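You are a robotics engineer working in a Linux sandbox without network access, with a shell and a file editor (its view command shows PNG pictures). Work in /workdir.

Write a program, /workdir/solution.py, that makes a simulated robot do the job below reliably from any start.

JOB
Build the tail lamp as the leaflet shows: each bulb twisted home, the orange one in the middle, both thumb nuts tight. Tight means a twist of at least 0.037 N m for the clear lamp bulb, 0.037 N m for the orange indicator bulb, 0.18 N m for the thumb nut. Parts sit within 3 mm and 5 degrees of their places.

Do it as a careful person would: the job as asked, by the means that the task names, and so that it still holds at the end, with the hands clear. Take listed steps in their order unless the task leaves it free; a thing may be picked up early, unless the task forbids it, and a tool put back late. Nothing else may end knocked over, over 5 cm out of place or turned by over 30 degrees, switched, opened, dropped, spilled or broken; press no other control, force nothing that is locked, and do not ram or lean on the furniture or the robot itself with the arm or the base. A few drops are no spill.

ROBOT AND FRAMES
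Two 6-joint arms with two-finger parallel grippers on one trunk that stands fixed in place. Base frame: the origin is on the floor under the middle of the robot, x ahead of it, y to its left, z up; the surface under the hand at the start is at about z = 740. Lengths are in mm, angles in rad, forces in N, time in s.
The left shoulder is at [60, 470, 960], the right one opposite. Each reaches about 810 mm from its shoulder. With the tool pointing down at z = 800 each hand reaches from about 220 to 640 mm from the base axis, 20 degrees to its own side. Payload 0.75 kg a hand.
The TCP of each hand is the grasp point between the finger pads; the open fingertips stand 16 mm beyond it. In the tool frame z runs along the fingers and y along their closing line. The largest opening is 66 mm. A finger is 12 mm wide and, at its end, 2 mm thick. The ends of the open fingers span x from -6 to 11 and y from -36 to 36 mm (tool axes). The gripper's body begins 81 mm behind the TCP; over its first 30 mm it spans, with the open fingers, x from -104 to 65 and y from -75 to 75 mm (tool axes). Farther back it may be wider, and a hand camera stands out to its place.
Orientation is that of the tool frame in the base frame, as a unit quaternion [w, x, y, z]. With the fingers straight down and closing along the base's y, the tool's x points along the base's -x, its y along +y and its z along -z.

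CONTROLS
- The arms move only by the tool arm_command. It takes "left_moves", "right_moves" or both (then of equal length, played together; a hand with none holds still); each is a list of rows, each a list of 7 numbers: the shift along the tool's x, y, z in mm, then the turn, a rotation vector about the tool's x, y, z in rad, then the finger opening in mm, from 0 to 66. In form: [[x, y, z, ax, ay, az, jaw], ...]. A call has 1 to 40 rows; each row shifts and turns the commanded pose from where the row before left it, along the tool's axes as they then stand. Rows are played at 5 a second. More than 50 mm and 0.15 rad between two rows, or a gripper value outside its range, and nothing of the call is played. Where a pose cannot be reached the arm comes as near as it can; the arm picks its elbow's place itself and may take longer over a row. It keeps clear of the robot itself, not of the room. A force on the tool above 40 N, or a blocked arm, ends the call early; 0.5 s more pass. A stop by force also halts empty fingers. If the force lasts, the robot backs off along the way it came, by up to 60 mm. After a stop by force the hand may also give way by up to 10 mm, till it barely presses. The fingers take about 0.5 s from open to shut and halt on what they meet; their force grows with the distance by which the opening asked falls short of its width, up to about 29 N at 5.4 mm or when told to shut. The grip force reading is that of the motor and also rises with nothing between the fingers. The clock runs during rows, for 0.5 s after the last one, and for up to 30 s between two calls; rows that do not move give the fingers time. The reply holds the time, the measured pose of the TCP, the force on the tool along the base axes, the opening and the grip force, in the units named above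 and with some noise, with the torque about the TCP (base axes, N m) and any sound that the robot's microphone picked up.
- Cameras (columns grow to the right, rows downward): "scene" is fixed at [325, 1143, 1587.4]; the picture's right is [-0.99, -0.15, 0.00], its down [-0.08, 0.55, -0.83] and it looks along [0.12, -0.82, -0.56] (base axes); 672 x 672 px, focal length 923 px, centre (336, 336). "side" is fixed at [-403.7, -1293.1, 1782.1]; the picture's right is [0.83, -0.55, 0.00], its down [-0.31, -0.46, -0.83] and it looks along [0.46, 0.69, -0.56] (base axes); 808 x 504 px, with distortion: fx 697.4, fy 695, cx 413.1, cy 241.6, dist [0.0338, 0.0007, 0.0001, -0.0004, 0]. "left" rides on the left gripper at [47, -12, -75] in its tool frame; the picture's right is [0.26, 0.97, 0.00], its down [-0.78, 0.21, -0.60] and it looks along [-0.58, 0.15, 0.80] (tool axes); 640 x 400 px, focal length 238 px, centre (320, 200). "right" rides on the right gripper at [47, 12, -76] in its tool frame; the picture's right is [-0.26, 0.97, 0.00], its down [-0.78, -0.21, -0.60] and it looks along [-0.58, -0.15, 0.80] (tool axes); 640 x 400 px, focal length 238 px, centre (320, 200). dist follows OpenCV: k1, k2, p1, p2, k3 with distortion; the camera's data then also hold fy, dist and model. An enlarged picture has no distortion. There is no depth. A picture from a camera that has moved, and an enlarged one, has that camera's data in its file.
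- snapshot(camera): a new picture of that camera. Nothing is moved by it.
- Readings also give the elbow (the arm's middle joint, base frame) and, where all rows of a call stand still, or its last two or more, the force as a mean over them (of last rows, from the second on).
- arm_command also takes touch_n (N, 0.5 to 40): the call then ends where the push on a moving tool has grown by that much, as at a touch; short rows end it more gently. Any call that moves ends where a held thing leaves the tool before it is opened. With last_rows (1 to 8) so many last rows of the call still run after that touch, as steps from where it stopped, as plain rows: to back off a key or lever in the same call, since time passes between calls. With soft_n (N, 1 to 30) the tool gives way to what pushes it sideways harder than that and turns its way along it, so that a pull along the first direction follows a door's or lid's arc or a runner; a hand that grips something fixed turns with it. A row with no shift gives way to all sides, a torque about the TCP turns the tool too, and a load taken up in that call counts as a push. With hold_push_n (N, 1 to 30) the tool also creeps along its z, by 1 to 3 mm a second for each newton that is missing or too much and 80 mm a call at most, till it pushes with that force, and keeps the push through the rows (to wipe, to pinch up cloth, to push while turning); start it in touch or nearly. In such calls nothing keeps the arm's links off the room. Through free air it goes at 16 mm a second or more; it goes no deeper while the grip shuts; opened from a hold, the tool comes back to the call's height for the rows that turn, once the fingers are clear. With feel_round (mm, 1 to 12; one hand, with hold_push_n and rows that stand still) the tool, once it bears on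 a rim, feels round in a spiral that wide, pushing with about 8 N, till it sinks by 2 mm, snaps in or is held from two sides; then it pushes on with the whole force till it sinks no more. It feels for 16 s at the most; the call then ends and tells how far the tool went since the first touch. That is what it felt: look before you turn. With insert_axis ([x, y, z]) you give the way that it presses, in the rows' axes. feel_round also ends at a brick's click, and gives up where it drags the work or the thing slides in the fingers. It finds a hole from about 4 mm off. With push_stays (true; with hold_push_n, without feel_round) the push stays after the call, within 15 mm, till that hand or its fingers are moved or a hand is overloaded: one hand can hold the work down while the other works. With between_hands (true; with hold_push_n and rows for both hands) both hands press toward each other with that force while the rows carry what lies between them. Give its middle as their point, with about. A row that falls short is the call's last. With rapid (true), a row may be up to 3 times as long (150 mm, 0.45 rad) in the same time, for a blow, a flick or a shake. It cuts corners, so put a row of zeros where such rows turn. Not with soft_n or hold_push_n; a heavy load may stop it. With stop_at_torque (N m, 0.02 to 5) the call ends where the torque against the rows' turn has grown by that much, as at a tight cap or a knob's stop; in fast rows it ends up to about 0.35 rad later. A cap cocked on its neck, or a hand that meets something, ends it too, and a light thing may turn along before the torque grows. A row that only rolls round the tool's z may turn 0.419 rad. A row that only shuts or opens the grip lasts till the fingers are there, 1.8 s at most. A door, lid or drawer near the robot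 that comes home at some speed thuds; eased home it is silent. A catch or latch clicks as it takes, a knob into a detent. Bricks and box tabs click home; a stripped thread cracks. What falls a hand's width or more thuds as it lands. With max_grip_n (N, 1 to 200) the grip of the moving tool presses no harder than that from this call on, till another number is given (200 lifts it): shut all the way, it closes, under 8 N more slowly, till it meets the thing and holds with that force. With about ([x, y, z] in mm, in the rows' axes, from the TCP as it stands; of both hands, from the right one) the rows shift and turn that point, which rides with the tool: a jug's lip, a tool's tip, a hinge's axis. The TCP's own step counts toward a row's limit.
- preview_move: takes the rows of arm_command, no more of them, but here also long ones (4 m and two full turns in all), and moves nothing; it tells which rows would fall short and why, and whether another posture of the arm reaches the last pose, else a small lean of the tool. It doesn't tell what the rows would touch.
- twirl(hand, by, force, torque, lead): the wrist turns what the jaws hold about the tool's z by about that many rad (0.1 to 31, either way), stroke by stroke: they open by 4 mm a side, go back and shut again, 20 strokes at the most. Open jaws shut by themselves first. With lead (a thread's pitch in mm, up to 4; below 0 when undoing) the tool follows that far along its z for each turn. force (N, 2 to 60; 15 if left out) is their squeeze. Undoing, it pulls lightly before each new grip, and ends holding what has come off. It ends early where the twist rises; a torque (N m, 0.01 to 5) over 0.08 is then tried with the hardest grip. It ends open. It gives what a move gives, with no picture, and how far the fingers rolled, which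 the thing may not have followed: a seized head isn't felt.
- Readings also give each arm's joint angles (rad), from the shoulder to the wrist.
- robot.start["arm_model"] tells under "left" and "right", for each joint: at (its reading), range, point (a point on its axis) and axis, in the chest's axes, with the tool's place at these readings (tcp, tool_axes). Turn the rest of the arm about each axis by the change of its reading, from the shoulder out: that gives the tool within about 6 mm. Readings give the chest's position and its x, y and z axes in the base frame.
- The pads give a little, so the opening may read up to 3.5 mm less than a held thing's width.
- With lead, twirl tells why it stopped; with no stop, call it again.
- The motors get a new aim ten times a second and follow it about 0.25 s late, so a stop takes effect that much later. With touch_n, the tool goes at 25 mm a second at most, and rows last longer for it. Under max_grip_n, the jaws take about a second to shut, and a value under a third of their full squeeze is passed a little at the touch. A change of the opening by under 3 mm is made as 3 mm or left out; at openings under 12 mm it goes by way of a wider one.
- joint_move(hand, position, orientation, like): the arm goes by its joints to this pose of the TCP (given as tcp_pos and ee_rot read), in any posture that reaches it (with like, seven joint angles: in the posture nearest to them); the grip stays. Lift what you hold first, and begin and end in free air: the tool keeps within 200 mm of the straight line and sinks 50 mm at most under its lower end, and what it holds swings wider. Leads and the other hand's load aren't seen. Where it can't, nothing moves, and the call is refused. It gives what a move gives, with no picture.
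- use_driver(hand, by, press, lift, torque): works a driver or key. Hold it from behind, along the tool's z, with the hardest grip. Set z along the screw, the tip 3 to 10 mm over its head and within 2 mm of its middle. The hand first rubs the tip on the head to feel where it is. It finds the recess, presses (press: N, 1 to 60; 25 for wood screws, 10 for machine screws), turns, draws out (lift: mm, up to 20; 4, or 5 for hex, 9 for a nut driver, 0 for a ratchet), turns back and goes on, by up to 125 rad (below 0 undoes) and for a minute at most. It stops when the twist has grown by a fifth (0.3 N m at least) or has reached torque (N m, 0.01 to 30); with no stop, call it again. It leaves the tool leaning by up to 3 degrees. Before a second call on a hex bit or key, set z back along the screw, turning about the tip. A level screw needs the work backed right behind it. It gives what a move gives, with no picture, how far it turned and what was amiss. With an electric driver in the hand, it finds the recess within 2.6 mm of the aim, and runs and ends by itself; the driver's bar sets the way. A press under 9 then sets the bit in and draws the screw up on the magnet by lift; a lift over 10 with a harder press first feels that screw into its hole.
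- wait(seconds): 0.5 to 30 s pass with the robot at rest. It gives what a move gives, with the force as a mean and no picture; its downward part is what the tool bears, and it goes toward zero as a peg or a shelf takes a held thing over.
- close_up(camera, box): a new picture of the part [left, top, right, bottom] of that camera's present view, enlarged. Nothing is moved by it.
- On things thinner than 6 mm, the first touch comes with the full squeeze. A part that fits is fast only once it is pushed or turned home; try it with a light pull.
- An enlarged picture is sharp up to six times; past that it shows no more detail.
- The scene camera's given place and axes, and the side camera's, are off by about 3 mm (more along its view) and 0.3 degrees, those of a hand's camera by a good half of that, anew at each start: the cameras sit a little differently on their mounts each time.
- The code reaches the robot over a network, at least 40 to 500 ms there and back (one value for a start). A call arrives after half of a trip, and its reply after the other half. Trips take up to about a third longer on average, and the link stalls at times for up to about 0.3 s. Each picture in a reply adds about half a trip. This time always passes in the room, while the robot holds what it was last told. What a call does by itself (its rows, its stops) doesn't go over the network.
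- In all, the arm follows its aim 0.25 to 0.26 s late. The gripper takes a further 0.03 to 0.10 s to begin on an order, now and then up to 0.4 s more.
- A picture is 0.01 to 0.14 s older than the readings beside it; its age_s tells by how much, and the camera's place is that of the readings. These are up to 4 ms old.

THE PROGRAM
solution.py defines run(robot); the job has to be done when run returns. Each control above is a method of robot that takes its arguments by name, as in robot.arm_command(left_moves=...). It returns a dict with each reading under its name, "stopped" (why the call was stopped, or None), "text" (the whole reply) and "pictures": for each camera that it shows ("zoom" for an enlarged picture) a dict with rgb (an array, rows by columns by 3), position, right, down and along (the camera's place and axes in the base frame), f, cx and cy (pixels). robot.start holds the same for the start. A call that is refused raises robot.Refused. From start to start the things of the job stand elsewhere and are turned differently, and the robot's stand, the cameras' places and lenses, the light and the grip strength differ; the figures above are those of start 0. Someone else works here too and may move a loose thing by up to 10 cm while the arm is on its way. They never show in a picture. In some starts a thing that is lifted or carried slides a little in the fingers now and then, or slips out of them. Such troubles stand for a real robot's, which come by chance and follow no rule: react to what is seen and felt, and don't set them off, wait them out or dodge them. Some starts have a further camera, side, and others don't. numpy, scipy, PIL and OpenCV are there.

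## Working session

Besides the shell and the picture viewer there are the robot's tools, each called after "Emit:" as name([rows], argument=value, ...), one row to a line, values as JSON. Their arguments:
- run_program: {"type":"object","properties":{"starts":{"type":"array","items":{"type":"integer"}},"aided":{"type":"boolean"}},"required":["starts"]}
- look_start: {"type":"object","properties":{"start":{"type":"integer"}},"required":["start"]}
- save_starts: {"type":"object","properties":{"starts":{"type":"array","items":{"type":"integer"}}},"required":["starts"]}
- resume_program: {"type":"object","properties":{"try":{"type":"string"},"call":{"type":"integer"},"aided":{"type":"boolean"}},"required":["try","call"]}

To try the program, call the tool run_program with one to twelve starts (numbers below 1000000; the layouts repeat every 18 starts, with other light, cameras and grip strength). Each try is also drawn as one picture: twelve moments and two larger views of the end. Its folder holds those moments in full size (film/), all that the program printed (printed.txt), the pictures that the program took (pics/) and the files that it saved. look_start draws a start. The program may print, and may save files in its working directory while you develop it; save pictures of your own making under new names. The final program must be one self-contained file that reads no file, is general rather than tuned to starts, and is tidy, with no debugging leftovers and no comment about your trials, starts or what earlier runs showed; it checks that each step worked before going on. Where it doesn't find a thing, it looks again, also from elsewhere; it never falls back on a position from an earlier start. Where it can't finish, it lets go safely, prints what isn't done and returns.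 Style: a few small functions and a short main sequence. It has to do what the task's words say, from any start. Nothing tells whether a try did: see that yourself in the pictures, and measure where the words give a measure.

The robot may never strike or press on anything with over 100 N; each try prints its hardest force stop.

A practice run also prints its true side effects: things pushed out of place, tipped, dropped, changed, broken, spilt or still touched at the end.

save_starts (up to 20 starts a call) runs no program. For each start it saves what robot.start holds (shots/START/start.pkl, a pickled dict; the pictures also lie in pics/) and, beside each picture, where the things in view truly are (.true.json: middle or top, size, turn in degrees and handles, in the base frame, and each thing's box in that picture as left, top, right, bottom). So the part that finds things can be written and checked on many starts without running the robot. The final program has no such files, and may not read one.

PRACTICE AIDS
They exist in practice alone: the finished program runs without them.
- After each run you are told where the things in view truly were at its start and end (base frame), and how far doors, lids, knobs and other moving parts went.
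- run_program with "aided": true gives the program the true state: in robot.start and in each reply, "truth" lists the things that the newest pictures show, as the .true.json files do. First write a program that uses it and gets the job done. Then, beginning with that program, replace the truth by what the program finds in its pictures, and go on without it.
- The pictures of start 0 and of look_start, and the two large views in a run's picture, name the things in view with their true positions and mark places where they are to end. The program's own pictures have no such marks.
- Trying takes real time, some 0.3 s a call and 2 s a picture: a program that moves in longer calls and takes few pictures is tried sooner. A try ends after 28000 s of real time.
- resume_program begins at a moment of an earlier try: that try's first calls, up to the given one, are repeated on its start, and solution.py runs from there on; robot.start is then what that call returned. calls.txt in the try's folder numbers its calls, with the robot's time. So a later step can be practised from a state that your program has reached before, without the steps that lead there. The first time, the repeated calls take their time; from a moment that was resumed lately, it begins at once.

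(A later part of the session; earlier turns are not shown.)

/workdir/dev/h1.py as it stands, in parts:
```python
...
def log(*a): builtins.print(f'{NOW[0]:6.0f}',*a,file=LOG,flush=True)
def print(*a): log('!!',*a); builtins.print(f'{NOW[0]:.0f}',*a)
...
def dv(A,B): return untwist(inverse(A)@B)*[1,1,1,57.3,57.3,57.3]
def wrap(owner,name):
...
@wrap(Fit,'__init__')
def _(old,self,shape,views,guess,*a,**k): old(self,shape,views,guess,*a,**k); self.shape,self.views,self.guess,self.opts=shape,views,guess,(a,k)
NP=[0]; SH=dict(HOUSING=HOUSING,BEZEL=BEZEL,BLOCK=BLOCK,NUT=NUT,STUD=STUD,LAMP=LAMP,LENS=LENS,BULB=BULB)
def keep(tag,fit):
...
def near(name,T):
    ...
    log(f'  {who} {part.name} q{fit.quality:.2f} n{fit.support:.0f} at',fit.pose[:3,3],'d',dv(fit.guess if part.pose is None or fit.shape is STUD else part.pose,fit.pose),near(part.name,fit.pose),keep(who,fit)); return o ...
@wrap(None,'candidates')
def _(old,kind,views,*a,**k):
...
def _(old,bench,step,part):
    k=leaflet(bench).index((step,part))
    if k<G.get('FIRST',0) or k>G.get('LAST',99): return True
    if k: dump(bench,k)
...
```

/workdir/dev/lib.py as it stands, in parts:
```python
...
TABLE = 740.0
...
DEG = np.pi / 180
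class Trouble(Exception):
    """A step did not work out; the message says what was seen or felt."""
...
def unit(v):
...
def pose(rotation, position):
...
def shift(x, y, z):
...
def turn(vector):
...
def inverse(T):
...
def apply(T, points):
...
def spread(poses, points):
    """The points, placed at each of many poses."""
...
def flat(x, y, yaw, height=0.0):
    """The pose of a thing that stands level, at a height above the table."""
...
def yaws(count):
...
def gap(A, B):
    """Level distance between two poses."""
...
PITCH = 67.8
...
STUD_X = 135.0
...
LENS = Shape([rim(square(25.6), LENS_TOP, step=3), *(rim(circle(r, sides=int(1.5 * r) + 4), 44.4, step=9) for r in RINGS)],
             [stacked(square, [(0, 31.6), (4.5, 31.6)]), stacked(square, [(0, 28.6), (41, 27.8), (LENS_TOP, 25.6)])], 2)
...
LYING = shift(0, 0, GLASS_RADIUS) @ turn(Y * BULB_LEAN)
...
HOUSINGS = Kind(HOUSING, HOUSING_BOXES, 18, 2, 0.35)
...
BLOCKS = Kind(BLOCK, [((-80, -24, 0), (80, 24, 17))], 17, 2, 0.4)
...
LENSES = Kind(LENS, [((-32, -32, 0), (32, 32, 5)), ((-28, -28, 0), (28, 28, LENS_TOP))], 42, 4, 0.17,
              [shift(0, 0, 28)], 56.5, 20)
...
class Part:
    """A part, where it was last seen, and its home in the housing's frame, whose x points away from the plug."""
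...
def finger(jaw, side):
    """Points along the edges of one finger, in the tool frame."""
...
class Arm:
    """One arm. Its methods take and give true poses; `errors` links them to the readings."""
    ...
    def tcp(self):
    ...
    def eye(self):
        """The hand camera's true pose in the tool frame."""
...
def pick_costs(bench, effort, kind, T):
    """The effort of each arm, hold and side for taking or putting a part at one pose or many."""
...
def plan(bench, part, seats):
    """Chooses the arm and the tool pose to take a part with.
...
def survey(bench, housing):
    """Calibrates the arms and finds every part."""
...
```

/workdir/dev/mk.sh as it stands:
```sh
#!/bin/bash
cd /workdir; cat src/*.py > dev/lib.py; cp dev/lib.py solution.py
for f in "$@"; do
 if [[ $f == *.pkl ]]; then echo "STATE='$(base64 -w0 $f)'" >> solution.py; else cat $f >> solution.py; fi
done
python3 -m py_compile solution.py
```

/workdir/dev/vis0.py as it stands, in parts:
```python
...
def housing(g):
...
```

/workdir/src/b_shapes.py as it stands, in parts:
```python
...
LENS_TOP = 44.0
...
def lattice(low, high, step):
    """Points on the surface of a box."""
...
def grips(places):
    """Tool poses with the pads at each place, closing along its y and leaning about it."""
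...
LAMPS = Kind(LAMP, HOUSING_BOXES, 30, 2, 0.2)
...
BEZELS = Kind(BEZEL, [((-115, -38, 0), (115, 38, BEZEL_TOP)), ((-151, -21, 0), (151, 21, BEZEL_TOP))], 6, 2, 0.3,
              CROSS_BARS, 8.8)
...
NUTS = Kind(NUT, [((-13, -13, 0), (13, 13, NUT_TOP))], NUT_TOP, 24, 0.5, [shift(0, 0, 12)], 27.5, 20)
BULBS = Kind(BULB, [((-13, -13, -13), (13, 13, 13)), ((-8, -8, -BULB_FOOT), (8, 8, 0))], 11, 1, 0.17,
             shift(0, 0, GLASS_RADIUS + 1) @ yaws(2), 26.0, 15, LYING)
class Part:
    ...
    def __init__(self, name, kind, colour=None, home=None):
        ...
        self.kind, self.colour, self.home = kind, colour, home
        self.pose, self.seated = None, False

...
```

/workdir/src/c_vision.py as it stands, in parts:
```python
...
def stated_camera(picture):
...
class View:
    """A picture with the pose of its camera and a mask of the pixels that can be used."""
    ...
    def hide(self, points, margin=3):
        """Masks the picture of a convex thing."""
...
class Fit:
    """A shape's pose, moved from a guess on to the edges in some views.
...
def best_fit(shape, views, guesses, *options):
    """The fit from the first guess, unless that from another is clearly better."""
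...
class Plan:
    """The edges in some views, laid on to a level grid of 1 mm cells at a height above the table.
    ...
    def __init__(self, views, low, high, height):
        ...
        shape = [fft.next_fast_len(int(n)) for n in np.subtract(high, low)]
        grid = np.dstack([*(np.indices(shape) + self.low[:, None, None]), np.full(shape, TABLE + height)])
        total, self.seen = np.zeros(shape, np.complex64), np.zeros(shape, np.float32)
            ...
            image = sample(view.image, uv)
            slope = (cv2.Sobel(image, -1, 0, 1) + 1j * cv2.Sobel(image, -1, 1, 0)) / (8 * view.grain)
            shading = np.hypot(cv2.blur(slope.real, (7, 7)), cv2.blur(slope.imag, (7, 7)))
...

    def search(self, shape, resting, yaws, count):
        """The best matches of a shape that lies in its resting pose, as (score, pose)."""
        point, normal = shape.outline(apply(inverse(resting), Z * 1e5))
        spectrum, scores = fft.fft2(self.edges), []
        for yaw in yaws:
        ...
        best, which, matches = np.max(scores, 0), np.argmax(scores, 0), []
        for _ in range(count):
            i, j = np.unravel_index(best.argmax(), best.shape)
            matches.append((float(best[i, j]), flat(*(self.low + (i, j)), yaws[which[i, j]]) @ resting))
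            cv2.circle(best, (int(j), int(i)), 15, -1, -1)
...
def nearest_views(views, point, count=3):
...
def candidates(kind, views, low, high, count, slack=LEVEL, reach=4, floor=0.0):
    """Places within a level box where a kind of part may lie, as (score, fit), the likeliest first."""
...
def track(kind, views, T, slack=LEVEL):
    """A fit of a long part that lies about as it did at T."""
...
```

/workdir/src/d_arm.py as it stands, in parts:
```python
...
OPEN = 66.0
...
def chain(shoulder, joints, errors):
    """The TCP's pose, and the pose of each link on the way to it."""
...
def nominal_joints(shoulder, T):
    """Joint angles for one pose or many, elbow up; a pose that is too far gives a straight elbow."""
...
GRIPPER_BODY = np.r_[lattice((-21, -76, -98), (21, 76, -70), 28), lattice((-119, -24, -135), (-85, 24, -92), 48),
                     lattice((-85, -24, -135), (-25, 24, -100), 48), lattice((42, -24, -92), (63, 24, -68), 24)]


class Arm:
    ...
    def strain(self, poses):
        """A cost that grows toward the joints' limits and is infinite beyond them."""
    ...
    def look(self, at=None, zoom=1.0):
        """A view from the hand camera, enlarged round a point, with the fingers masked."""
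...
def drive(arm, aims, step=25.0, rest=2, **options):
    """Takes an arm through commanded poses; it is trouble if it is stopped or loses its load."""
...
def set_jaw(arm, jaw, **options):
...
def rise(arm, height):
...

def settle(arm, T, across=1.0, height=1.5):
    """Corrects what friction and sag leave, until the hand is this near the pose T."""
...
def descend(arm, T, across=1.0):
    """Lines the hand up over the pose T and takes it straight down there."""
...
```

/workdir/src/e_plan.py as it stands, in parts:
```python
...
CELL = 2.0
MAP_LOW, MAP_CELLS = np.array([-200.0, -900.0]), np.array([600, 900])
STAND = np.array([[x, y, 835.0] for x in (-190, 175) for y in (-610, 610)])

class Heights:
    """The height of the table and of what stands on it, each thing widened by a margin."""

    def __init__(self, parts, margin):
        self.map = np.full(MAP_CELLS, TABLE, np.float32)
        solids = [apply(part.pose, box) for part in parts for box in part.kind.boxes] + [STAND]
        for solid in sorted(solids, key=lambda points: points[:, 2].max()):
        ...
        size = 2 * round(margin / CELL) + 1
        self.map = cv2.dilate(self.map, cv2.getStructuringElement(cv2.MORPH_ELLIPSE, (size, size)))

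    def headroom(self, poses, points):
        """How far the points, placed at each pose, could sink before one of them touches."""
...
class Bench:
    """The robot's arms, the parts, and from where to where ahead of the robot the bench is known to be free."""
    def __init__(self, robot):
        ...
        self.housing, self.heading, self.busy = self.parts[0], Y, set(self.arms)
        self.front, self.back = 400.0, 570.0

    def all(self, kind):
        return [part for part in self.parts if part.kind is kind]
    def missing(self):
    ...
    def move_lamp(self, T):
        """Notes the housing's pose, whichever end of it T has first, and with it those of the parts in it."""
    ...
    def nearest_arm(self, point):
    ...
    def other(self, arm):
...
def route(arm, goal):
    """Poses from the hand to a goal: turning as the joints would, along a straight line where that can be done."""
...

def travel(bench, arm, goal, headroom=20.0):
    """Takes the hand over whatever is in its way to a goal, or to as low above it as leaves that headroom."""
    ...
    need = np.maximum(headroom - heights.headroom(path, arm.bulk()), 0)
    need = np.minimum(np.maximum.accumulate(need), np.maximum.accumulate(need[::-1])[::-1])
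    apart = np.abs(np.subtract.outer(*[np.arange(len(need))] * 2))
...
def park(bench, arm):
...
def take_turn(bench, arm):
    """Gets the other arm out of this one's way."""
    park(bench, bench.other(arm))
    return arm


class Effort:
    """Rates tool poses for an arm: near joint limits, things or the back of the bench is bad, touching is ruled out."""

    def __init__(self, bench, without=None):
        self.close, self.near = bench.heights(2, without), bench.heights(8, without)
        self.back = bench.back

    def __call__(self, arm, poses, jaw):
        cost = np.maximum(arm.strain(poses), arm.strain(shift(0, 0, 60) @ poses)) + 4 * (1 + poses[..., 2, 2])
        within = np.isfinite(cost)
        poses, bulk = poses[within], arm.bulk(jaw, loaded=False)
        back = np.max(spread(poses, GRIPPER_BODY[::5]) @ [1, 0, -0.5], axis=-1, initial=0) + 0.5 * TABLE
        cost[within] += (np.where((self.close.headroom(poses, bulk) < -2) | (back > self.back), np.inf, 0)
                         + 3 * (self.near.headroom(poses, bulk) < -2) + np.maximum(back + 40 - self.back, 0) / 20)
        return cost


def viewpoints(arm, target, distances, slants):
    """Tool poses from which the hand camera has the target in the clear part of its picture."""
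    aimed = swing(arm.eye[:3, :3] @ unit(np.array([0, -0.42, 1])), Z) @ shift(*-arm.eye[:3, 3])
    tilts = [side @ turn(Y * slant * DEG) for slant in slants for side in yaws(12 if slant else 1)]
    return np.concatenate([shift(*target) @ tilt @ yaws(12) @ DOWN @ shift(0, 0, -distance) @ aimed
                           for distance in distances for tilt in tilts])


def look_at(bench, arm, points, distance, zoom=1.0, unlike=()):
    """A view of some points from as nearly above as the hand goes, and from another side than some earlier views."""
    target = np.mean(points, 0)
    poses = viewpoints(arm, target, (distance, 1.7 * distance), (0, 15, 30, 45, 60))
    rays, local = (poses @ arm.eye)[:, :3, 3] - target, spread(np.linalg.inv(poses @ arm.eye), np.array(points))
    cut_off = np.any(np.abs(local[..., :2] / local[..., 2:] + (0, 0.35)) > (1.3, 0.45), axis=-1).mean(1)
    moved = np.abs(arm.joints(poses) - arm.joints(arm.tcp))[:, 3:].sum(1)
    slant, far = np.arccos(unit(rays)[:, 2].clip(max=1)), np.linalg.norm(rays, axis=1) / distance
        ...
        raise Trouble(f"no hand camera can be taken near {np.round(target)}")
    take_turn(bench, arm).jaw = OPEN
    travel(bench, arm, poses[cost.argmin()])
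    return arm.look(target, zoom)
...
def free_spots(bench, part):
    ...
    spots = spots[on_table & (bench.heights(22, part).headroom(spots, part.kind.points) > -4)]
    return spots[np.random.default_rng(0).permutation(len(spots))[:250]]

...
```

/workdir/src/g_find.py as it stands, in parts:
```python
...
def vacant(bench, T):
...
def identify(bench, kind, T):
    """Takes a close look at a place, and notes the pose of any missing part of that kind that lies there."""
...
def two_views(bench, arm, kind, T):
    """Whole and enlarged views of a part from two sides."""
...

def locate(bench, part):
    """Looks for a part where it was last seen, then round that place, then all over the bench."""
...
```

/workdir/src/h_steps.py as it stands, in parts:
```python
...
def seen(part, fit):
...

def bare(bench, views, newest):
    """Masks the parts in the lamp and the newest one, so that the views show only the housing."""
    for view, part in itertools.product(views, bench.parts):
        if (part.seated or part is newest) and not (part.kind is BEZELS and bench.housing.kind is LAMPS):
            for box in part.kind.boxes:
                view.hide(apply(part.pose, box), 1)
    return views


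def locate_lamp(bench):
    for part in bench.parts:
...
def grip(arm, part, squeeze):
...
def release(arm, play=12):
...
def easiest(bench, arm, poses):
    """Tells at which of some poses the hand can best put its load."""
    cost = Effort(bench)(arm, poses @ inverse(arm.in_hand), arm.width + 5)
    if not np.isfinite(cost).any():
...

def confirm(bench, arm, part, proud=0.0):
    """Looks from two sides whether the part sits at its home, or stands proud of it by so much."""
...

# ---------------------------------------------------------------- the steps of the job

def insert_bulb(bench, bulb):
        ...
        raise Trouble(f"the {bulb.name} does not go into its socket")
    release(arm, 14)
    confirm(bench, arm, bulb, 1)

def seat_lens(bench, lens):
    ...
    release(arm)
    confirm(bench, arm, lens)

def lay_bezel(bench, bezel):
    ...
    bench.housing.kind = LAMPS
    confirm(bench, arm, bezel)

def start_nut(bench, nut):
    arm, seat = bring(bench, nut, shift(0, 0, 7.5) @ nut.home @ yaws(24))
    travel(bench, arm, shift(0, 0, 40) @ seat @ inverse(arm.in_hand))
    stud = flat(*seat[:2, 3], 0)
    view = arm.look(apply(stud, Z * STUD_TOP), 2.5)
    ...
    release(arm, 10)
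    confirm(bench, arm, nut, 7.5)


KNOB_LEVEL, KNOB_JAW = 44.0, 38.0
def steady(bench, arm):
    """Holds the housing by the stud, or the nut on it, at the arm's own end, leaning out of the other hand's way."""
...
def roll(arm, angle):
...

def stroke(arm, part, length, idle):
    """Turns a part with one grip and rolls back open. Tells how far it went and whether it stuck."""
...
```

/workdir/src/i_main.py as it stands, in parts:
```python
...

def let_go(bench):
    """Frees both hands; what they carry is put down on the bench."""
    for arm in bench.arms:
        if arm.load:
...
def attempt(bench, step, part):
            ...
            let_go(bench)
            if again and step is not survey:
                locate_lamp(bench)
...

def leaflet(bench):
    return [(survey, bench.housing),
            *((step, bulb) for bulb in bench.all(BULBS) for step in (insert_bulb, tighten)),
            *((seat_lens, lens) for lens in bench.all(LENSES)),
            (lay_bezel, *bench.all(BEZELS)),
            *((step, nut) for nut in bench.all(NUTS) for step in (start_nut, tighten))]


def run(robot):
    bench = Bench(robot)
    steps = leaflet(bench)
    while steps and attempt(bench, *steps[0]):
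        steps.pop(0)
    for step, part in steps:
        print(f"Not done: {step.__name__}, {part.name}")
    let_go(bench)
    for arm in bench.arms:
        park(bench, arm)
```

```bash
cd /workdir && awk '/== 13 /{p=1} p' runs/040_start12/log.txt | grep -E 'housing q|plan|HOUS|LAMPS' | cut -c1-170 | head -8;  awk '/== 13 /{p=1} p' runs/040_start3/log.txt | grep -E 'housing q|plan|HOUS|LAMPS' | cut -c1-170 | head -7; awk '/== 10 /{p=1} /== 11/{exit} p' runs/040_start12/log.txt | grep -v -E 'glide|settle' | cut -c1-170; awk '/== 1 /{exit} 1' runs/040_start3/log.txt | grep -E 'LENS|!!' | cut -c1-120 | head -30
```

```text
  2308   plan right q [ 0.6  1.1  1.  -0.   0.9  0. ] lean 9.0 [324.5  35. ]
  2369   plan left q [-1.1  1.   1.2  0.2  0.9  1.7] lean 9.0 None
  2401   start_nut housing q0.00 n0 at [354.6 186.3 740. ] d [0. 0. 0. 0. 0. 0.] true [412.  49. 763.] y112 t0 #95
  2434   cand LAMPS [405.7  62. ] 0.54/0.77 0.36/0.66 0.33/0.67 #96
  2440   plan left q [-0.7  0.7  1.8  0.   0.8  0. ] lean 9.0 None
  2463   start_nut housing q0.00 n0 at [354.3 186.8 740. ] d [0. 0. 0. 0. 0. 0.] true [412.  49. 763.] y112 t0 #101
  2490   cand LAMPS [405.8  62.1] 0.54/0.77 0.35/0.68 0.35/0.64 #102
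  2495   plan left q [-0.7  0.7  1.8 -0.   0.8 -0.1] lean 9.0 None
  2890   plan right q [ 0.4  0.9  1.3  0.   0.9 -1.5] lean 0.0 None
  2917   start_nut housing q0.81 n22 at [259.8   8.8 740. ] d [-0.2 -0.1 -0.   0.  -0.   0. ] true [266. 149. 763.] y-94 t0 #118
  2952   confirm housing q0.27 n31 at [269.3 142.3 740.1] d [ 1.3  0.2  0.2  0.  -0.  -0.5] true [266. 148. 763.] y-94 t0 #119
  2969   cand LAMPS [269.2 142. ] 0.44/0.72 0.29/0.62 0.23/0.51 #120
  2977   plan left q [-1.2  0.9  1.1 -0.   1.1  1.5] lean 1.0 None
  3002   start_nut housing q0.77 n20 at [259.9   5.7 740. ] d [ 0.1 -1.7 -0.   0.   0.  -0.1] true [266. 147. 763.] y-94 t0 #124
  3033   confirm housing q0.65 n66 at [268.8 140.2 739.8] d [ 1.8 -0.3 -0.1 -0.   0.1  0.1] true [266. 146. 763.] y-94 t0 #125
  1271 == 10 lay_bezel bezel (call 566)
  1277   cand BEZELS [579.  162.1] 0.56/0.82 0.26/0.55 0.18/0.47 #62
  1277   plan left q [-0.5  1.2  0.8  0.1  1.   2.6] lean 9.0 None
  1280   pick bezel q0.72 n216 at [578.6 161.8 739.4] d [ 0.3 -0.4 -0.3  0.   0.1  0.1] true [583. 156. 744.] y87 t0 #63
  1300   grip left 8.3 29.3
  1302   refit_load bezel q0.83 n171 at [577.8 164.2 766.6] d [-0.8 -0.3 -0.1  0.4  0.1  0.1] true [582. 158. 771.] y87 t0 #64
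  1302 !! lay_bezel, bezel: the bezel cannot be put in place as it is held
  1313   lower [ 1.   0.2  0.1 -0.2 -0.1  0.1] Fz 2.5 q [-0.6  1.1  0.9  0.2  1.   2. ]
  1320   cand HOUSINGS [410.3  61.3] 0.58/0.78 0.38/0.59 0.25/0.46 #65
  1326   cand BEZELS [568.7 176. ] 0.55/0.82 0.25/0.63 0.21/0.49 #66
  1326   plan left q [-0.6  1.1  0.9  0.2  1.   2. ] lean 9.0 None
  1329   pick bezel q0.78 n235 at [568.6 175.9 739.7] d [ 0.  -0.1 -0.1 -0.   0.   0. ] true [572. 170. 744.] y120 t0 #67
  1338   grip left 8.3 28.6
  1340   refit_load bezel q0.84 n177 at [566.1 178.2 763.3] d [-0.4  0.1  0.5  0.8 -0.9 -0. ] true [570. 172. 768.] y120 t0 #68
  1344   refit_load bezel q0.86 n182 at [412.6  66.5 810.8] d [-0.9  0.7 -0.   0.2  0.1 -0.1] true [416.  62. 816.] y115 t1 #69
  1371   lower [ 0.2  0.1 -0.3  0.1 -0.2  0. ] Fz -0.5 q [-0.9  0.9  1.2  0.2  1.   1.7]
  1383   confirm housing q0.79 n169 at [409.8  62.5 740.3] d [ 1.4 -0.1  0.3  0.   0.  -0.2] true [417.  49. 763.] y115 t0 #70
  1383   confirm bezel q0.53 n505 at [410.5  61.6 761.5] d [ 0.3 -0.3 -0.6 -1.5 -0.  -0.2] true [413.  57. 766.] y115 t0 #71
   409   cand LENSES [280.5 431.5] 0.59/0.90 0.03/0.24 0.03/0.21 #11
   413   cand LENSES [434.4 213.7] 0.42/0.77 0.02/0.19 0.02/0.14 #12
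   418   cand LENSES [703.6 100. ] 0.06/0.31 0.05/0.26 0.04/0.24 #13
   420   cand LENSES [712.5 240.1] 0.04/0.22 0.04/0.24 0.04/0.21 #14
   595   cand LENSES [680.2 -34.4] 0.09/0.37 0.09/0.32 0.06/0.33 #18
   612   cand LENSES [678.9 -11.7] 0.08/0.35 0.06/0.31 0.04/0.22 #19
   614   cand LENSES [670.4 -37.4] 0.06/0.29 0.05/0.32 0.05/0.32 #20
   637   cand LENSES [700.9  96.3] 0.06/0.33 0.05/0.23 0.04/0.21 #21
   654   cand LENSES [689.   26.5] 0.06/0.35 0.06/0.31 0.06/0.29 #22
   667   cand LENSES [706.8  94.1] 0.08/0.34 0.05/0.23 0.05/0.25 #23
   669   cand LENSES [704.5  97. ] 0.06/0.31 0.04/0.22 0.03/0.19 #24
   669 !! survey, housing: the clear lens is nowhere to be seen
  1039   cand LENSES [278.9 432.4] 0.62/0.90 0.03/0.21 0.03/0.23 #30
  1043   cand LENSES [433.2 215.1] 0.53/0.84 0.03/0.17 0.03/0.22 #31
  1046   cand LENSES [481. 417.] 0.52/0.88 0.03/0.25 0.01/0.08 #32
```

```bash
cd /workdir && cat > tmp/q1.py <<'EOF'
import sys; sys.path.insert(0,'tmp'); from fv import *
ims=[]
d=ld('040_12:95'); ims.append(draw(d.views[0],d.S,d.pose,400,d.id,8))
d=ld('040_3:119'); ims+=[draw(v,d.S,d.pose,400,d.id,1.05) for v in d.views]
mont(ims,3,'/workdir/tmp/a.png')
EOF
python3 tmp/q1.py; awk '$1>=2369 && $1<=2401' runs/040_start12/log.txt | grep refit | cut -c1-170; cat tmp/sv.py; ls runs/040_start3/pics | sed -n '9,14p'; cat runs/040_start3/pics/$(ls runs/040_start3/pics | sed -n '13p') | head -c 600
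```

```text
  2390   refit_load nut q0.88 n51 at [323.6  39.2 765.9] d [ 1.1 -1.1 -0.4 -1.7 -0.3  0. ] true [327.  35. 775.] y114 t1 #93
  2398   refit_load nut q0.85 n49 at [352.  191.  806.7] d [-0.8  0.1  0.3  0.5  0.9 -0.1] true [356. 187. 815.] y-118 t2 #94
from ov import *
import time
def survey_data(n):
    H,V,tr=pickle.load(open(glob.glob(f'/workdir/runs/*_start{n}/survey.pkl')[-1],'rb')); out=[]
    for k,png,raw,cam,free in V:
        raw['rgb']=cv2.imdecode(png,1); v=View(raw,cam); v.rgb=raw['rgb']; v.free=np.unpackbits(free).reshape(400,640).astype(np.float32); v.k=k; out.append(v)
    T=[]
    for t in tr:
        if not any(t['centre']==u['centre'] for u in T): T.append(t)
    return H,out,T
NS=[36,37,39,41,43,47,50,52]
005_zoom.json
005_zoom.png
006_zoom.json
006_zoom.png
009_left.json
009_left.png
{"position": [354.6, 315.2, 1006.6], "right": [-0.1442, -0.7444, 0.652], "down": [-0.7343, 0.5222, 0.4338], "along": [-0.6634, -0.4162, -0.6219], "f": 237.6, "cx": 320.0, "cy": 200.0, "age_s": 0.048}
```

View /workdir/tmp/a.png

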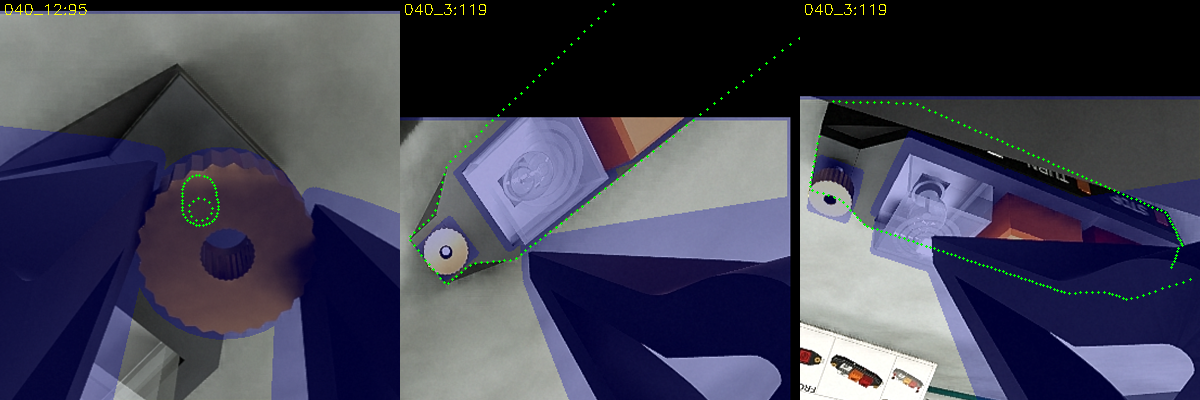

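```bash
cd /workdir
python3 - <<'EOF'
import sys; sys.path.insert(0,'tmp'); from ed import sub
sub('src/c_vision.py',
('        spectrum, scores = fft.fft2','        for _ in range(count):'),
'''        spectrum, matches = fft.fft2(self.edges), []
        best, best_yaw = np.zeros((2, *spectrum.shape), np.float32)
        for yaw in yaws:
            T = turn(Z * yaw) @ resting
            template = np.zeros_like(self.edges)
            cell, out = np.round(apply(T, point)).astype(int), normal @ T[:3, :3].T
            np.add.at(template, (cell[:, 0], cell[:, 1]), (out[:, 0] + 1j * out[:, 1]) ** 2 / len(point))
            score = fft.ifft2(spectrum * np.conj(fft.fft2(template))).real
            best_yaw[score > best] = yaw
            best = np.maximum(best, score)
''','yaws[which[i, j]]','best_yaw[i, j]')
EOF
dev/mk.sh; cat > tmp/rv.py <<'EOF'
import sys,json; sys.path.insert(0,'/workdir/tmp'); from fv import *
def run_views(run,lo,hi,zoom=False):
    d=pickle.load(open(f'/workdir/runs/{run}/step1.pkl','rb')); arms={}
    for x in d['arms']: a=Arm.__new__(Arm); a.__dict__.update(x); arms[a.side]=a
    V=[]
    for f in sorted(glob.glob(f'/workdir/runs/{run}/pics/*.json')):
        n,side=os.path.basename(f)[:-5].split('_')[:2]
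        if side in arms and lo<=int(n)<=hi:
            p=json.load(open(f)); p['rgb']=cv2.imread(f[:-4]+'png')[:,:,::-1]; a=arms[side]; a.reading=stated_camera(p)@inverse(a.mount)
            v=View(p,a.tcp@a.eye); v.rgb=p['rgb']; v.n=int(n)
            for s in(-1,1): v.hide(apply(a.tcp,finger(66,s)),4)
            V.append(v)
    return V
EOF
cat > tmp/q2.py <<'EOF'
import sys,time; sys.path.insert(0,'tmp'); from rv import *
V=run_views('040_start3',1,103); print(len(V))
t=time.time(); P=Plan(V,(140,-680),(740,680),42); print(time.time()-t)
for s,T in P.search(LENS,np.eye(4),LENSES.turns,22): print(round(s,2),T[:2,3],round(Fit(LENS,nearest_views(V,T[:3,3]),T).quality,2))
print(time.time()-t)
cv2.imwrite('tmp/a.png',np.clip(np.abs(P.edges)*400,0,255).astype(np.uint8))
EOF
python3 tmp/q2.py
```

```text
35
5.181782484054565
0.34 [434. 216.] 0.71
0.25 [279. 434.] 0.74
0.16 [492. -53.] 0.26
0.14 [251. 125.] 0.26
0.14 [257.  57.] 0.3
0.14 [ 351. -261.] 0.27
0.14 [240. 186.] 0.25
0.13 [ 481. -108.] 0.22
0.13 [709. -56.] 0.17
0.12 [ 350. -168.] 0.18
0.12 [ 351. -245.] 0.21
0.12 [419. 212.] 0.26
0.12 [233. 200.] 0.22
0.12 [ 351. -183.] 0.19
0.12 [690. -59.] 0.14
0.12 [256.  72.] 0.27
0.11 [635. -61.] 0.16
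0.11 [268. 423.] 0.28
0.11 [482. -93.] 0.22
0.11 [ 503. -235.] 0.08
0.1 [709.  22.] 0.36
0.1 [244. 139.] 0.17
6.46614146232605
```

View /workdir/tmp/a.png

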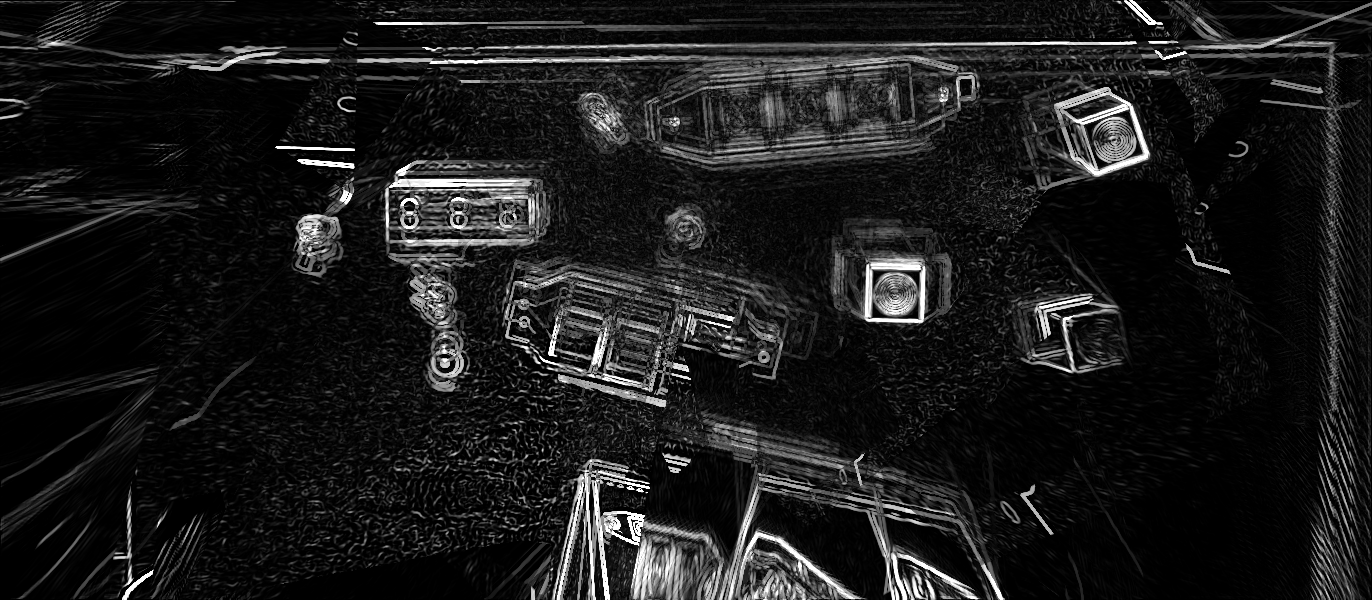

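```bash
cd /workdir && python3 - <<'EOF'
import sys; sys.path.insert(0,'tmp'); from ed import sub
sub('src/d_arm.py',
'lattice((42, -24, -92), (63, 24, -68), 24)]\n',
'''lattice((42, -24, -92), (63, 24, -68), 24),
                     lattice((-28, -28, -215), (28, 28, -150), 65)]
JAW_ROOM = lattice((-16, -55, -54), (22, 55, -13), 42)
''',
'def settle(arm','''def relax(arm):
    """Aims the joints where they are, so that the hand does not creep on."""
    drive(arm, [chain(arm.shoulder, nominal_joints(arm.shoulder, arm.aim) - arm.lag, 0 * arm.errors)[0]], rest=0)


def settle(arm''')
sub('src/e_plan.py',
'STAND = np.array([[x, y, 835.0] for x in (-190, 175) for y in (-610, 610)])','STAND_FRONT, STAND_TOP = 175.0, 833.0',
'"""The height of the table and of what stands on it, each thing widened by a margin."""','"""The height of the robot\'s stand, the table and the parts on it, each part widened by a margin."""',
' for box in part.kind.boxes] + [STAND]',' for box in part.kind.boxes]',
'(size, size)))\n','''(size, size)))
        self.map[:int((STAND_FRONT + 5 - MAP_LOW[0]) / CELL)] = STAND_TOP
''',
'        self.front, self.back = 400.0, 570.0\n','''        self.front, self.back = 400.0, 570.0
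        self.chance, self.variety = np.random.default_rng(0), 0.0
''',
('def travel(','    need = np.minimum(np.maximum.acc'),
'''def lift(bench, arm, poses, headroom=20.0):
    """How far each tool pose has to be raised to leave that headroom over all that is near."""
    heights = bench.heights(20)
    if not arm.load:
        heights.map = np.maximum(heights.map, TABLE + LENS_TOP)
    room = np.minimum(heights.headroom(poses, arm.bulk()), Heights([], 0).headroom(poses, JAW_ROOM))
    return np.maximum(headroom - room, 0)


def travel(bench, arm, goal, headroom=20.0):
    """Takes the hand over whatever is in its way to a goal, or to as low above it as leaves that headroom."""
    path = route(arm, goal)
    need = lift(bench, arm, path, headroom)
''',
('class Effort:','def viewpoints'),
'''class Effort:
    """Rates tool poses for an arm: steep leans, joint limits and nearness to things are bad, touching is ruled out.

    The bench's variety adds some chance, so that a second try differs from the first.
    """

    def __init__(self, bench, without=None, overlap=2.0):
        self.close, self.near = bench.heights(2, without), bench.heights(8, without)
        self.bench, self.overlap = bench, overlap

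    def __call__(self, arm, poses, jaw):
        upright = -poses[..., 2, 2]
        cost = np.maximum(arm.strain(poses), arm.strain(shift(0, 0, 60) @ poses))
        cost += 4 * (1 - upright) + 12 * np.maximum(0.62 - upright, 0)
        within = np.isfinite(cost)
        poses, bulk = poses[within], arm.bulk(jaw, loaded=False)
        x, _, z = spread(poses, np.r_[GRIPPER_BODY, JAW_ROOM]).T
        to_stand = np.maximum(x - STAND_FRONT, z - STAND_TOP).min(0)
        to_back = (self.bench.back - x + (z - TABLE) / 2).min(0)
        touching = np.min([self.close.headroom(poses, bulk), to_stand - 9, to_back], 0) < -self.overlap
        cost[within] += (np.where(touching, np.inf, 0) + 3 * (self.near.headroom(poses, bulk) < -2)
                         + np.maximum(20 - to_stand, 0) / 4 + np.maximum(40 - to_back, 0) / 20)
        return cost + self.bench.variety * self.bench.chance.random(cost.shape)


''',
'''(0, 15, 30, 45, 60))
''','''(0, 15, 30, 45, 60))
    take_turn(bench, arm).jaw = OPEN
    poses[:, 2, 3] += lift(bench, arm, poses)
''',
'''    take_turn(bench, arm).jaw = OPEN
    travel(bench, arm, poses[cost''','''    travel(bench, arm, poses[cost''',
'np.random.default_rng(0).permutation','bench.chance.permutation')
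sub('src/c_vision.py',
'np.full(shape, TABLE + height)])','np.full(shape, TABLE + height)])',
'''+ 1j * cv2.Sobel(image, -1, 1, 0)) / (8 * view.grain)''','''+ 1j * cv2.Sobel(image, -1, 1, 0)) / float(8 * view.grain)''')
sub('src/g_find.py',
('def search(','def locate('),
'''def masked(views, parts):
    for view, part in itertools.product(views, parts):
        for box in part.kind.boxes:
            view.hide(apply(part.pose, box), 1)
    return views


def search(bench, views):
    """Looks closely wherever the views seem to show a missing part."""
    for part in bench.missing():
        known = [other for other in bench.parts if other.pose is not None]
        if part not in known:
            for score, fit in candidates(part.kind, masked(views, known), (140, -680), (740, 680), 30)[:8]:
                if score > part.kind.sure / 7 and part.pose is None and vacant(bench, fit.pose):
                    identify(bench, part.kind, fit.pose)


''')
sub('src/b_shapes.py','self.pose, self.seated = None, False','self.pose, self.seated, self.turned = None, False, 0.0')
sub('src/h_steps.py',
('def bare(','def locate_lamp'),
'''def bare(bench, views, newest):
    """Masks the parts in the lamp and the newest one, so that the views show only the housing."""
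    covering = [part for part in bench.parts if part.seated or part is newest]
    return masked(views, [part for part in covering if not (part.kind is BEZELS and bench.housing.kind is LAMPS)])


''',
'cost = Effort(bench)(arm, poses @ inverse','cost = Effort(bench, overlap=5)(arm, poses @ inverse',
('def confirm(','# ---------------------------------------------------------------- the steps'),
'''def sits(bench, arm, part, proud=0.0):
    """Looks from two sides whether the part sits level at its home, or stands proud of it by so much."""
    part.pose = bench.housing.pose @ shift(0, 0, proud) @ part.home
    whole, close = two_views(bench, arm, part.kind, part.pose)
    lamp = track(bench.housing.kind, bare(bench, whole, part), bench.housing.pose)
    if lamp.quality > 0.6:
        bench.move_lamp(lamp.pose)
    home = bench.housing.pose @ shift(0, 0, proud) @ part.home
    fit = Fit(part.kind.shape, close, home, (4, 4, 4, 0.1, 0.1, 0.05))
    if fit.quality < 0.38:
        return False
    part.pose = fit.pose
    return gap(part.pose, home) < 4.5 and np.abs(apply(part.pose - home, part.kind.boxes[0])[:, 2]).max() < 2.7


''',
'''    release(arm, 14)
    confirm(bench, arm, bulb, 1)''','''    release(arm, 14)
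    return arm''',
'''    confirm(bench, arm, lens)''','''    return arm''',
'''    confirm(bench, arm, bezel)''','''    return arm''',
'''    travel(bench, arm, shift(0, 0, 40) @ seat @ inverse(arm.in_hand))
''','''    hover = seat @ inverse(arm.in_hand)
    travel(bench, arm, shift(*-20 * unit(hover[:2, 0]), 40) @ hover)
''',
'''    confirm(bench, arm, nut, 7.5)
''','''    return arm


def mount(bench, part):
    """Puts a part in its place, unless a second look shows that the last try got it there."""
    put, proud = {BULBS: (insert_bulb, 1), LENSES: (seat_lens, 0), BEZELS: (lay_bezel, 0), NUTS: (start_nut, 7.5)}[part.kind]
    home = bench.housing.pose @ part.home
    there = part.pose is not None and gap(part.pose, home) < 8 and sits(bench, bench.nearest_arm(home[:3, 3]), part, proud)
    if not (there or sits(bench, put(bench, part), part, proud)):
        raise Trouble(f"the {part.name} does not sit in its place")
    part.seated = True
''',
('def stroke(arm',None),
'''def stroke(arm, part, angles, firm):
    """Presses a part in and turns it with one grip, then rolls back open. Tells whether it stuck."""
    grip(arm, part, 200 if part.kind is NUTS else 25)
    rise(arm, -2)
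    before = part.turned
    for angle in angles:
        part.turned += angle
        if stuck := roll(arm, angle) > firm:
            break
    set_jaw(arm, KNOB_JAW)
    relax(arm)
    roll(arm, before - part.turned)
    return stuck


def centred(arm, part, T, rises=(0,)):
    """The tool pose T, shifted as far as the part is now seen from where it was."""
    view, before = arm.look(part.pose[:3, 3], 2), part.pose
    guesses = [flat(*before[:2, 3], 0, before[2, 3] + rise - TABLE) for rise in rises]
    part.pose = seen(part, best_fit(part.kind.shape, [view], guesses, (3, 3, 2, 0.003, 0.003, 0.1)))
    return shift(*(part.pose - before)[:2, 3], 0) @ T


def screw(arm, part, start, length):
    """Turns a part until it has stuck under two grips. Near home the strokes are short, as slipping fingers creep off."""
    firm = np.median([roll(arm, 0.125) for _ in range(5)]) + 0.17
    roll(arm, -0.625)
    free_run, stuck = 37.0 if part.kind is NUTS else 1.1, []
    limit = max(free_run, part.turned) + 9
    while sum(stuck[-3:]) < 2:
        if part.turned > limit:
            raise Trouble(f"the {part.name} turns without getting tight")
        start, left = centred(arm, part, start), free_run - part.turned
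        settle(arm, start, 1, 2)
        stuck.append(stroke(arm, part, [min(left, length)] if left > 0.3 else [0.125] * 3, firm))


def tighten(bench, part):
    """One hand twists a bulb or a nut home while the other steadies the housing."""
    arm = bench.nearest_arm(apply(bench.housing.pose, 20 * part.home[0, 3] * X))
    steady(bench, bench.other(arm))
    part.pose = bench.housing.pose @ part.home
    start, length = stroke_range(bench, arm, part)
    arm.jaw = KNOB_JAW
    travel(bench, arm, start @ turn(Z * length / 2), 12)
    start = centred(arm, part, start, (0, 4, 8))
    descend(arm, start, 2)
    screw(arm, part, start, length)
    rise(arm, 40)
    release(bench.other(arm))
    if not sits(bench, arm, part):
        raise Trouble(f"the {part.name} is not all the way home")
'''
)
sub('src/i_main.py','''        try:
            let_go(bench)
            if again''','''        bench.variety = min(again, 3)
        try:
            let_go(bench)
            if again''',
('def leaflet(',None),'''def leaflet(bench):
    return [(survey, bench.housing),
            *((step, bulb) for bulb in bench.all(BULBS) for step in (mount, tighten)),
            *((mount, part) for part in bench.all(LENSES) + bench.all(BEZELS)),
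            *((step, nut) for nut in bench.all(NUTS) for step in (mount, tighten))]


def leave(bench, housing):
    for arm in bench.arms:
        park(bench, arm)


def run(robot):
    bench = Bench(robot)
    steps = leaflet(bench)
    while steps and attempt(bench, *steps[0]):
        steps.pop(0)
    attempt(bench, leave, bench.housing)
    for step, part in steps:
        print(f"Not done: {step.__name__} the {part.name}")
''','if again and step is not survey:','if again and part is not bench.housing:')
sub('dev/h1.py',"    k=leaflet(bench).index((step,part))\n    if k<G.get('FIRST',0) or k>G.get('LAST',99): return True","    k=(leaflet(bench)+[(step,part)]).index((step,part))\n    if k<G.get('FIRST',0) or 15>k>G.get('LAST',99): return True",
"@wrap(None,'candidates')","""FITS=[]
@wrap(None,'sits')
def _(old,bench,arm,part,*a):
    r=old(bench,arm,part,*a); fit=FITS[-1]
    log(f'  sits {r} {part.name} q{fit.quality:.2f} n{fit.support:.0f} at',fit.pose[:3,3],'d',dv(fit.guess,fit.pose),near(part.name,fit.pose),keep('sits',fit)); return r
@wrap(None,'track')
def _(old,kind,views,T,*a):
    fit=old(kind,views,T,*a)
    if not a: log(f'  track q{fit.quality:.2f} n{fit.support:.0f} d',dv(T,fit.pose),near('housing',fit.pose),keep('track',fit))
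    return fit
@wrap(None,'candidates')""",
"self.shape,self.views,self.guess,self.opts=shape,views,guess,(a,k)","self.shape,self.views,self.guess,self.opts=shape,views,guess,(a,k); FITS[:]=[self]")
EOF
dev/mk.sh; cat tmp/lay.py
```

```text
import sys,pickle,json,glob,time; sys.path[:0]=['/workdir/dev','/workdir/tmp']
from lib import *
np.set_printoptions(precision=0,suppress=True,linewidth=200)
KINDS=dict(housing=HOUSINGS,block=BLOCKS,bezel=BEZELS,lens=LENSES,nut=NUTS,bulb=BULBS)
class R: pass
def layout(k,rng):
    r=R(); r.start=pickle.load(open(f'/workdir/shots/{k}/start.pkl','rb')); b=Bench(r)
    for f in glob.glob(f'/workdir/shots/{k}/pics/*.true.json'):
        d=json.load(open(f)); d=d if isinstance(d,list) else d.get('things',d)
        for t in d:
            kk=KINDS.get(t['name'].split()[-1]); T=flat(*t['centre'][:2],t['yaw']*DEG if kk is not BULBS else rng.uniform(0,7))
            if kk and not any(gap(p.pose,T)<15 for p in b.parts): b.parts.append(Part(t['name'],kk,T@shift(8.5*(kk is HOUSINGS)+11*(kk is BULBS),0,0)@kk.resting))
    b.housing=[p for p in b.parts if p.kind is HOUSINGS][0]; b.front=min(p.pose[0,3] for p in b.parts)
    return b
if __name__=='__main__':
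  rng=np.random.default_rng(0)
  for k in range(18):
    b=layout(k,rng); H=b.housing.pose; s=f'{k:2d} '; t0=time.time(); sg=np.sign(H[1,0])
    for p in sorted(b.parts,key=lambda p:p.name.split()[-1]):
        same=sorted([q for q in b.parts if q.name==p.name],key=lambda q:q.pose[1,3]); e=(2*same.index(p)-1)*sg
        if p.kind is BULBS: seats=shift(0 if 'orange' in p.name else e*PITCH,0,42)@yaws(24)
        elif p.kind is LENSES: seats=shift(dict(r=-1,o=0,c=1)[p.name[0]]*PITCH,0,15)@yaws(2)
        elif p.kind is NUTS: seats=shift(e*STUD_X,0,44)@yaws(24)
        elif p.kind is BEZELS: seats=shift(0,0,56)@yaws(2)
        else: continue
        s+=p.name.split()[-1][:2]+':'; P0=p.pose
        try:
            for i in range(4):
                arm,side,hold,spot=plan(b,p,H@seats); s+=arm.side[0].upper()+f'{np.degrees(np.arccos(-(p.pose@hold)[2,2]-1e-9)):.0f}'
                if spot is None: break
                p.pose=spot
        except Trouble: s+='FAIL'
        s+=' '; p.pose=P0
    print(s,round(time.time()-t0,1))
```

```bash
cd /workdir; cat > tmp/lay.py <<'EOF'
import sys,pickle,json,glob,time; sys.path[:0]=['/workdir/dev','/workdir/tmp']
from lib import *
np.set_printoptions(precision=0,suppress=True,linewidth=200)
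KINDS=dict(housing=HOUSINGS,block=BLOCKS,bezel=BEZELS,lens=LENSES,nut=NUTS,bulb=BULBS)
class R: pass
def layout(k,rng=None):
    r=R(); r.start=pickle.load(open(f'/workdir/shots/{k}/start.pkl','rb')); b=Bench(r); b.parts=[]
    for f in glob.glob(f'/workdir/shots/{k}/pics/*.true.json'):
        d=json.load(open(f)); d=d if isinstance(d,list) else d.get('things',d)
        for t in d:
            kk=KINDS.get(t['name'].split()[-1]); T=flat(*t['centre'][:2],t['yaw']*DEG if kk is not BULBS or rng is None else rng.uniform(0,7))
            if kk and not any(gap(p.pose,T)<15 for p in b.parts): b.parts.append(Part(t['name'],kk)); b.parts[-1].pose=T@shift(8.5*(kk is HOUSINGS)+11*(kk is BULBS),0,0)@kk.resting
    b.housing=[p for p in b.parts if p.kind is HOUSINGS][0]
    ahead=np.concatenate([apply(p.pose,p.kind.points)[:,0] for p in b.parts]); b.front,b.back=ahead.min(),max(ahead.max(),b.back)
    return b
def lean(T): return np.degrees(np.arccos(-T[2,2]-1e-9))
if __name__=='__main__':
  rng=np.random.default_rng(int(sys.argv[1]))
  for k in range(18):
    b=layout(k,rng); H=b.housing.pose; s=f'{k:2d} '; t0=time.time(); sg=np.sign(H[1,0])
    for p in sorted(b.parts,key=lambda p:p.name.split()[-1]):
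        same=sorted([q for q in b.parts if q.name==p.name],key=lambda q:q.pose[1,3]); e=(2*same.index(p)-1)*sg
        if p.kind is BULBS: seats=shift(0 if 'orange' in p.name else e*PITCH,0,42)@yaws(24)
        elif p.kind is LENSES: seats=shift(dict(r=-1,o=0,c=1)[p.name[0]]*PITCH,0,16)@yaws(2)
        elif p.kind is NUTS: seats=shift(e*STUD_X,0,44)@yaws(24)
        elif p.kind is BEZELS: seats=shift(0,0,56)@yaws(2)
        else: continue
        s+=p.name.split()[-1][:2]+':'; P0=p.pose
        try:
            for i in range(4):
                arm,side,hold,spot=plan(b,p,H@seats); s+=arm.side[0].upper()+f'{lean(p.pose@hold):.0f}'
                if spot is None: break
                p.pose=spot
        except Trouble: s+='FAIL'
        s+=' '; p.pose=P0
    print(s,round(time.time()-t0,1))
EOF
python3 tmp/lay.py 0
```

```text
 0 be:R36 bu:R41 bu:R35 bu:R27 le:L18 le:L35 le:R27 nu:L36 nu:R9  0.1
 1 be:L18 bu:R35 bu:R9L44 bu:R27 le:L9 le:L18 le:L27 nu:R18 nu:L9  0.3
 2 be:L18 bu:R41 bu:R36 bu:R9L36 le:L18 le:L9 le:L9 nu:L9 nu:R9  0.4
 3 be:R18 bu:R27 bu:R35 bu:L27 le:L18 le:L9 le:L9 nu:L18 nu:R0  0.1
 4 be:L27 bu:R18R35 bu:R41 bu:R27 le:L27 le:L18 le:L18 nu:R18 nu:L18  0.3
 5 be:L0 bu:R35 bu:FAIL bu:L52 le:L9 le:L9 le:L9 nu:R9 nu:R18L9  0.5
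 6 be:L18 bu:L36 bu:R27 bu:R27 le:L9 le:L18 le:L27 nu:R27 nu:R9L18  0.2
 7 be:R0 bu:R41 bu:R35 bu:R41 le:L27 le:L18 le:L9 nu:R18 nu:R27  0.1
 8 be:L18 bu:R35 bu:R18R35 bu:R35 le:L0 le:L18 le:L18 nu:L9 nu:R0  0.3
 9 be:L35 bu:L35 bu:R35 bu:R27 le:L18 le:L9 le:L9 nu:R9 nu:R9L0  0.2
10 be:L18 bu:R35 bu:R41 bu:R35 le:L9 le:L18 le:L27 nu:R0 nu:R36  0.1
11 be:R35 bu:R35 bu:R36 bu:R41 le:L35 le:L35 le:L9R9 nu:R36 nu:R9  0.1
12 be:L18 bu:R35 bu:R27L36 bu:R35 le:L18 le:L9 le:L9 nu:R9 nu:R44  0.3
13 be:R18 bu:L27 bu:R41 bu:R27 le:L18 le:L9 le:L9 nu:R9 nu:R36  0.1
14 be:L44 bu:L35 bu:R27 bu:L27 le:L0 le:L9 le:L18 nu:R9 nu:L18  0.1
15 be:L27 bu:R35 bu:R18 bu:R35 le:L18 le:L9 le:L0 nu:R41 nu:R18  0.1
16 be:R18 bu:R27 bu:R35 bu:R27 le:L18 le:L0 le:L0 nu:R18 nu:R9  0.1
17 be:L35 bu:R27L27 bu:R35 bu:R35 le:L0 le:L18 le:L9 nu:R9 nu:L9  0.3
```

```bash
cd /workdir && cat > tmp/q3.py <<'EOF'
import sys; sys.path.insert(0,'tmp'); from lay import *
def things(k):
    out=[]
    for f in glob.glob(f'/workdir/shots/{k}/pics/*.true.json'):
        d=json.load(open(f)); d=d if isinstance(d,list) else d.get('things',d)
        for t in d:
            if not any(t['centre']==u['centre'] for u in out): out.append(t)
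    return out
for k in (0,18,1,19,5,17,13): print(k,[(t['name'][:8],t['centre'][:2],t['yaw']) for t in things(k) if t['name'].endswith(('bulb','housing'))])
H,V,tr=pickle.load(open('runs/038_start41/survey.pkl','rb')); print({(t['name'][:8],*t['centre'][:2],t['yaw']) for t in tr if t['name'].endswith(('bulb','housing'))})
for k,c in ((5,(204,-74)),(17,(219,-233))):
  b=layout(k); p=min(b.all(BULBS),key=lambda p:p.pose[0,3]); s=''
  for yaw in range(0,360,15):
    p.pose=flat(*c,yaw*DEG)@shift(11,0,0)@LYING
    c0=pick_costs(b,Effort(b,p),BULBS,p.pose); s+=f' {yaw}:{c0.min():.0f}'
  print(s)
EOF
python3 tmp/q3.py
```

```text
0 [('lamp hou', [505.0, 3.0], -87.0), ('clear la', [393.0, -409.0], 45.0), ('orange i', [639.0, -369.0], 174.0), ('clear la', [418.0, -257.0], -84.0)]
18 [('lamp hou', [505.0, 3.0], -87.0), ('clear la', [393.0, -409.0], 45.0), ('orange i', [639.0, -369.0], 174.0), ('clear la', [418.0, -257.0], -84.0)]
1 [('lamp hou', [490.0, 88.0], -81.0), ('clear la', [380.0, -270.0], -121.0), ('orange i', [562.0, -259.0], -36.0), ('clear la', [323.0, -134.0], -149.0)]
19 [('lamp hou', [490.0, 88.0], -81.0), ('clear la', [380.0, -270.0], -121.0), ('orange i', [562.0, -259.0], -36.0), ('clear la', [323.0, -134.0], -149.0)]
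5 [('lamp hou', [353.0, 125.0], -92.0), ('clear la', [495.0, -78.0], -73.0), ('orange i', [566.0, -29.0], 96.0), ('clear la', [204.0, -74.0], -146.0)]
17 [('lamp hou', [344.0, 152.0], 76.0), ('clear la', [240.0, -142.0], 78.0), ('orange i', [447.0, -107.0], -27.0), ('clear la', [219.0, -233.0], 145.0)]
13 [('lamp hou', [365.0, 19.0], 80.0), ('clear la', [252.0, -68.0], 131.0), ('orange i', [223.0, -365.0], -130.0), ('clear la', [432.0, -346.0], -86.0)]
{('lamp hou', 353.0, 125.0, -92.0), ('clear la', 495.0, -78.0, -73.0), ('orange i', 566.0, -29.0, 96.0), ('clear la', 204.0, -74.0, -146.0)}
 0:0 15:1 30:4 45:inf 60:inf 75:inf 90:inf 105:inf 120:inf 135:inf 150:inf 165:5 180:2 195:7 210:inf 225:inf 240:inf 255:inf 270:inf 285:inf 300:inf 315:inf 330:3 345:1
 0:0 15:1 30:1 45:2 60:5 75:inf 90:inf 105:inf 120:inf 135:5 150:3 165:1 180:1 195:1 210:4 225:inf 240:inf 255:inf 270:inf 285:inf 300:4 315:2 330:1 345:0
```

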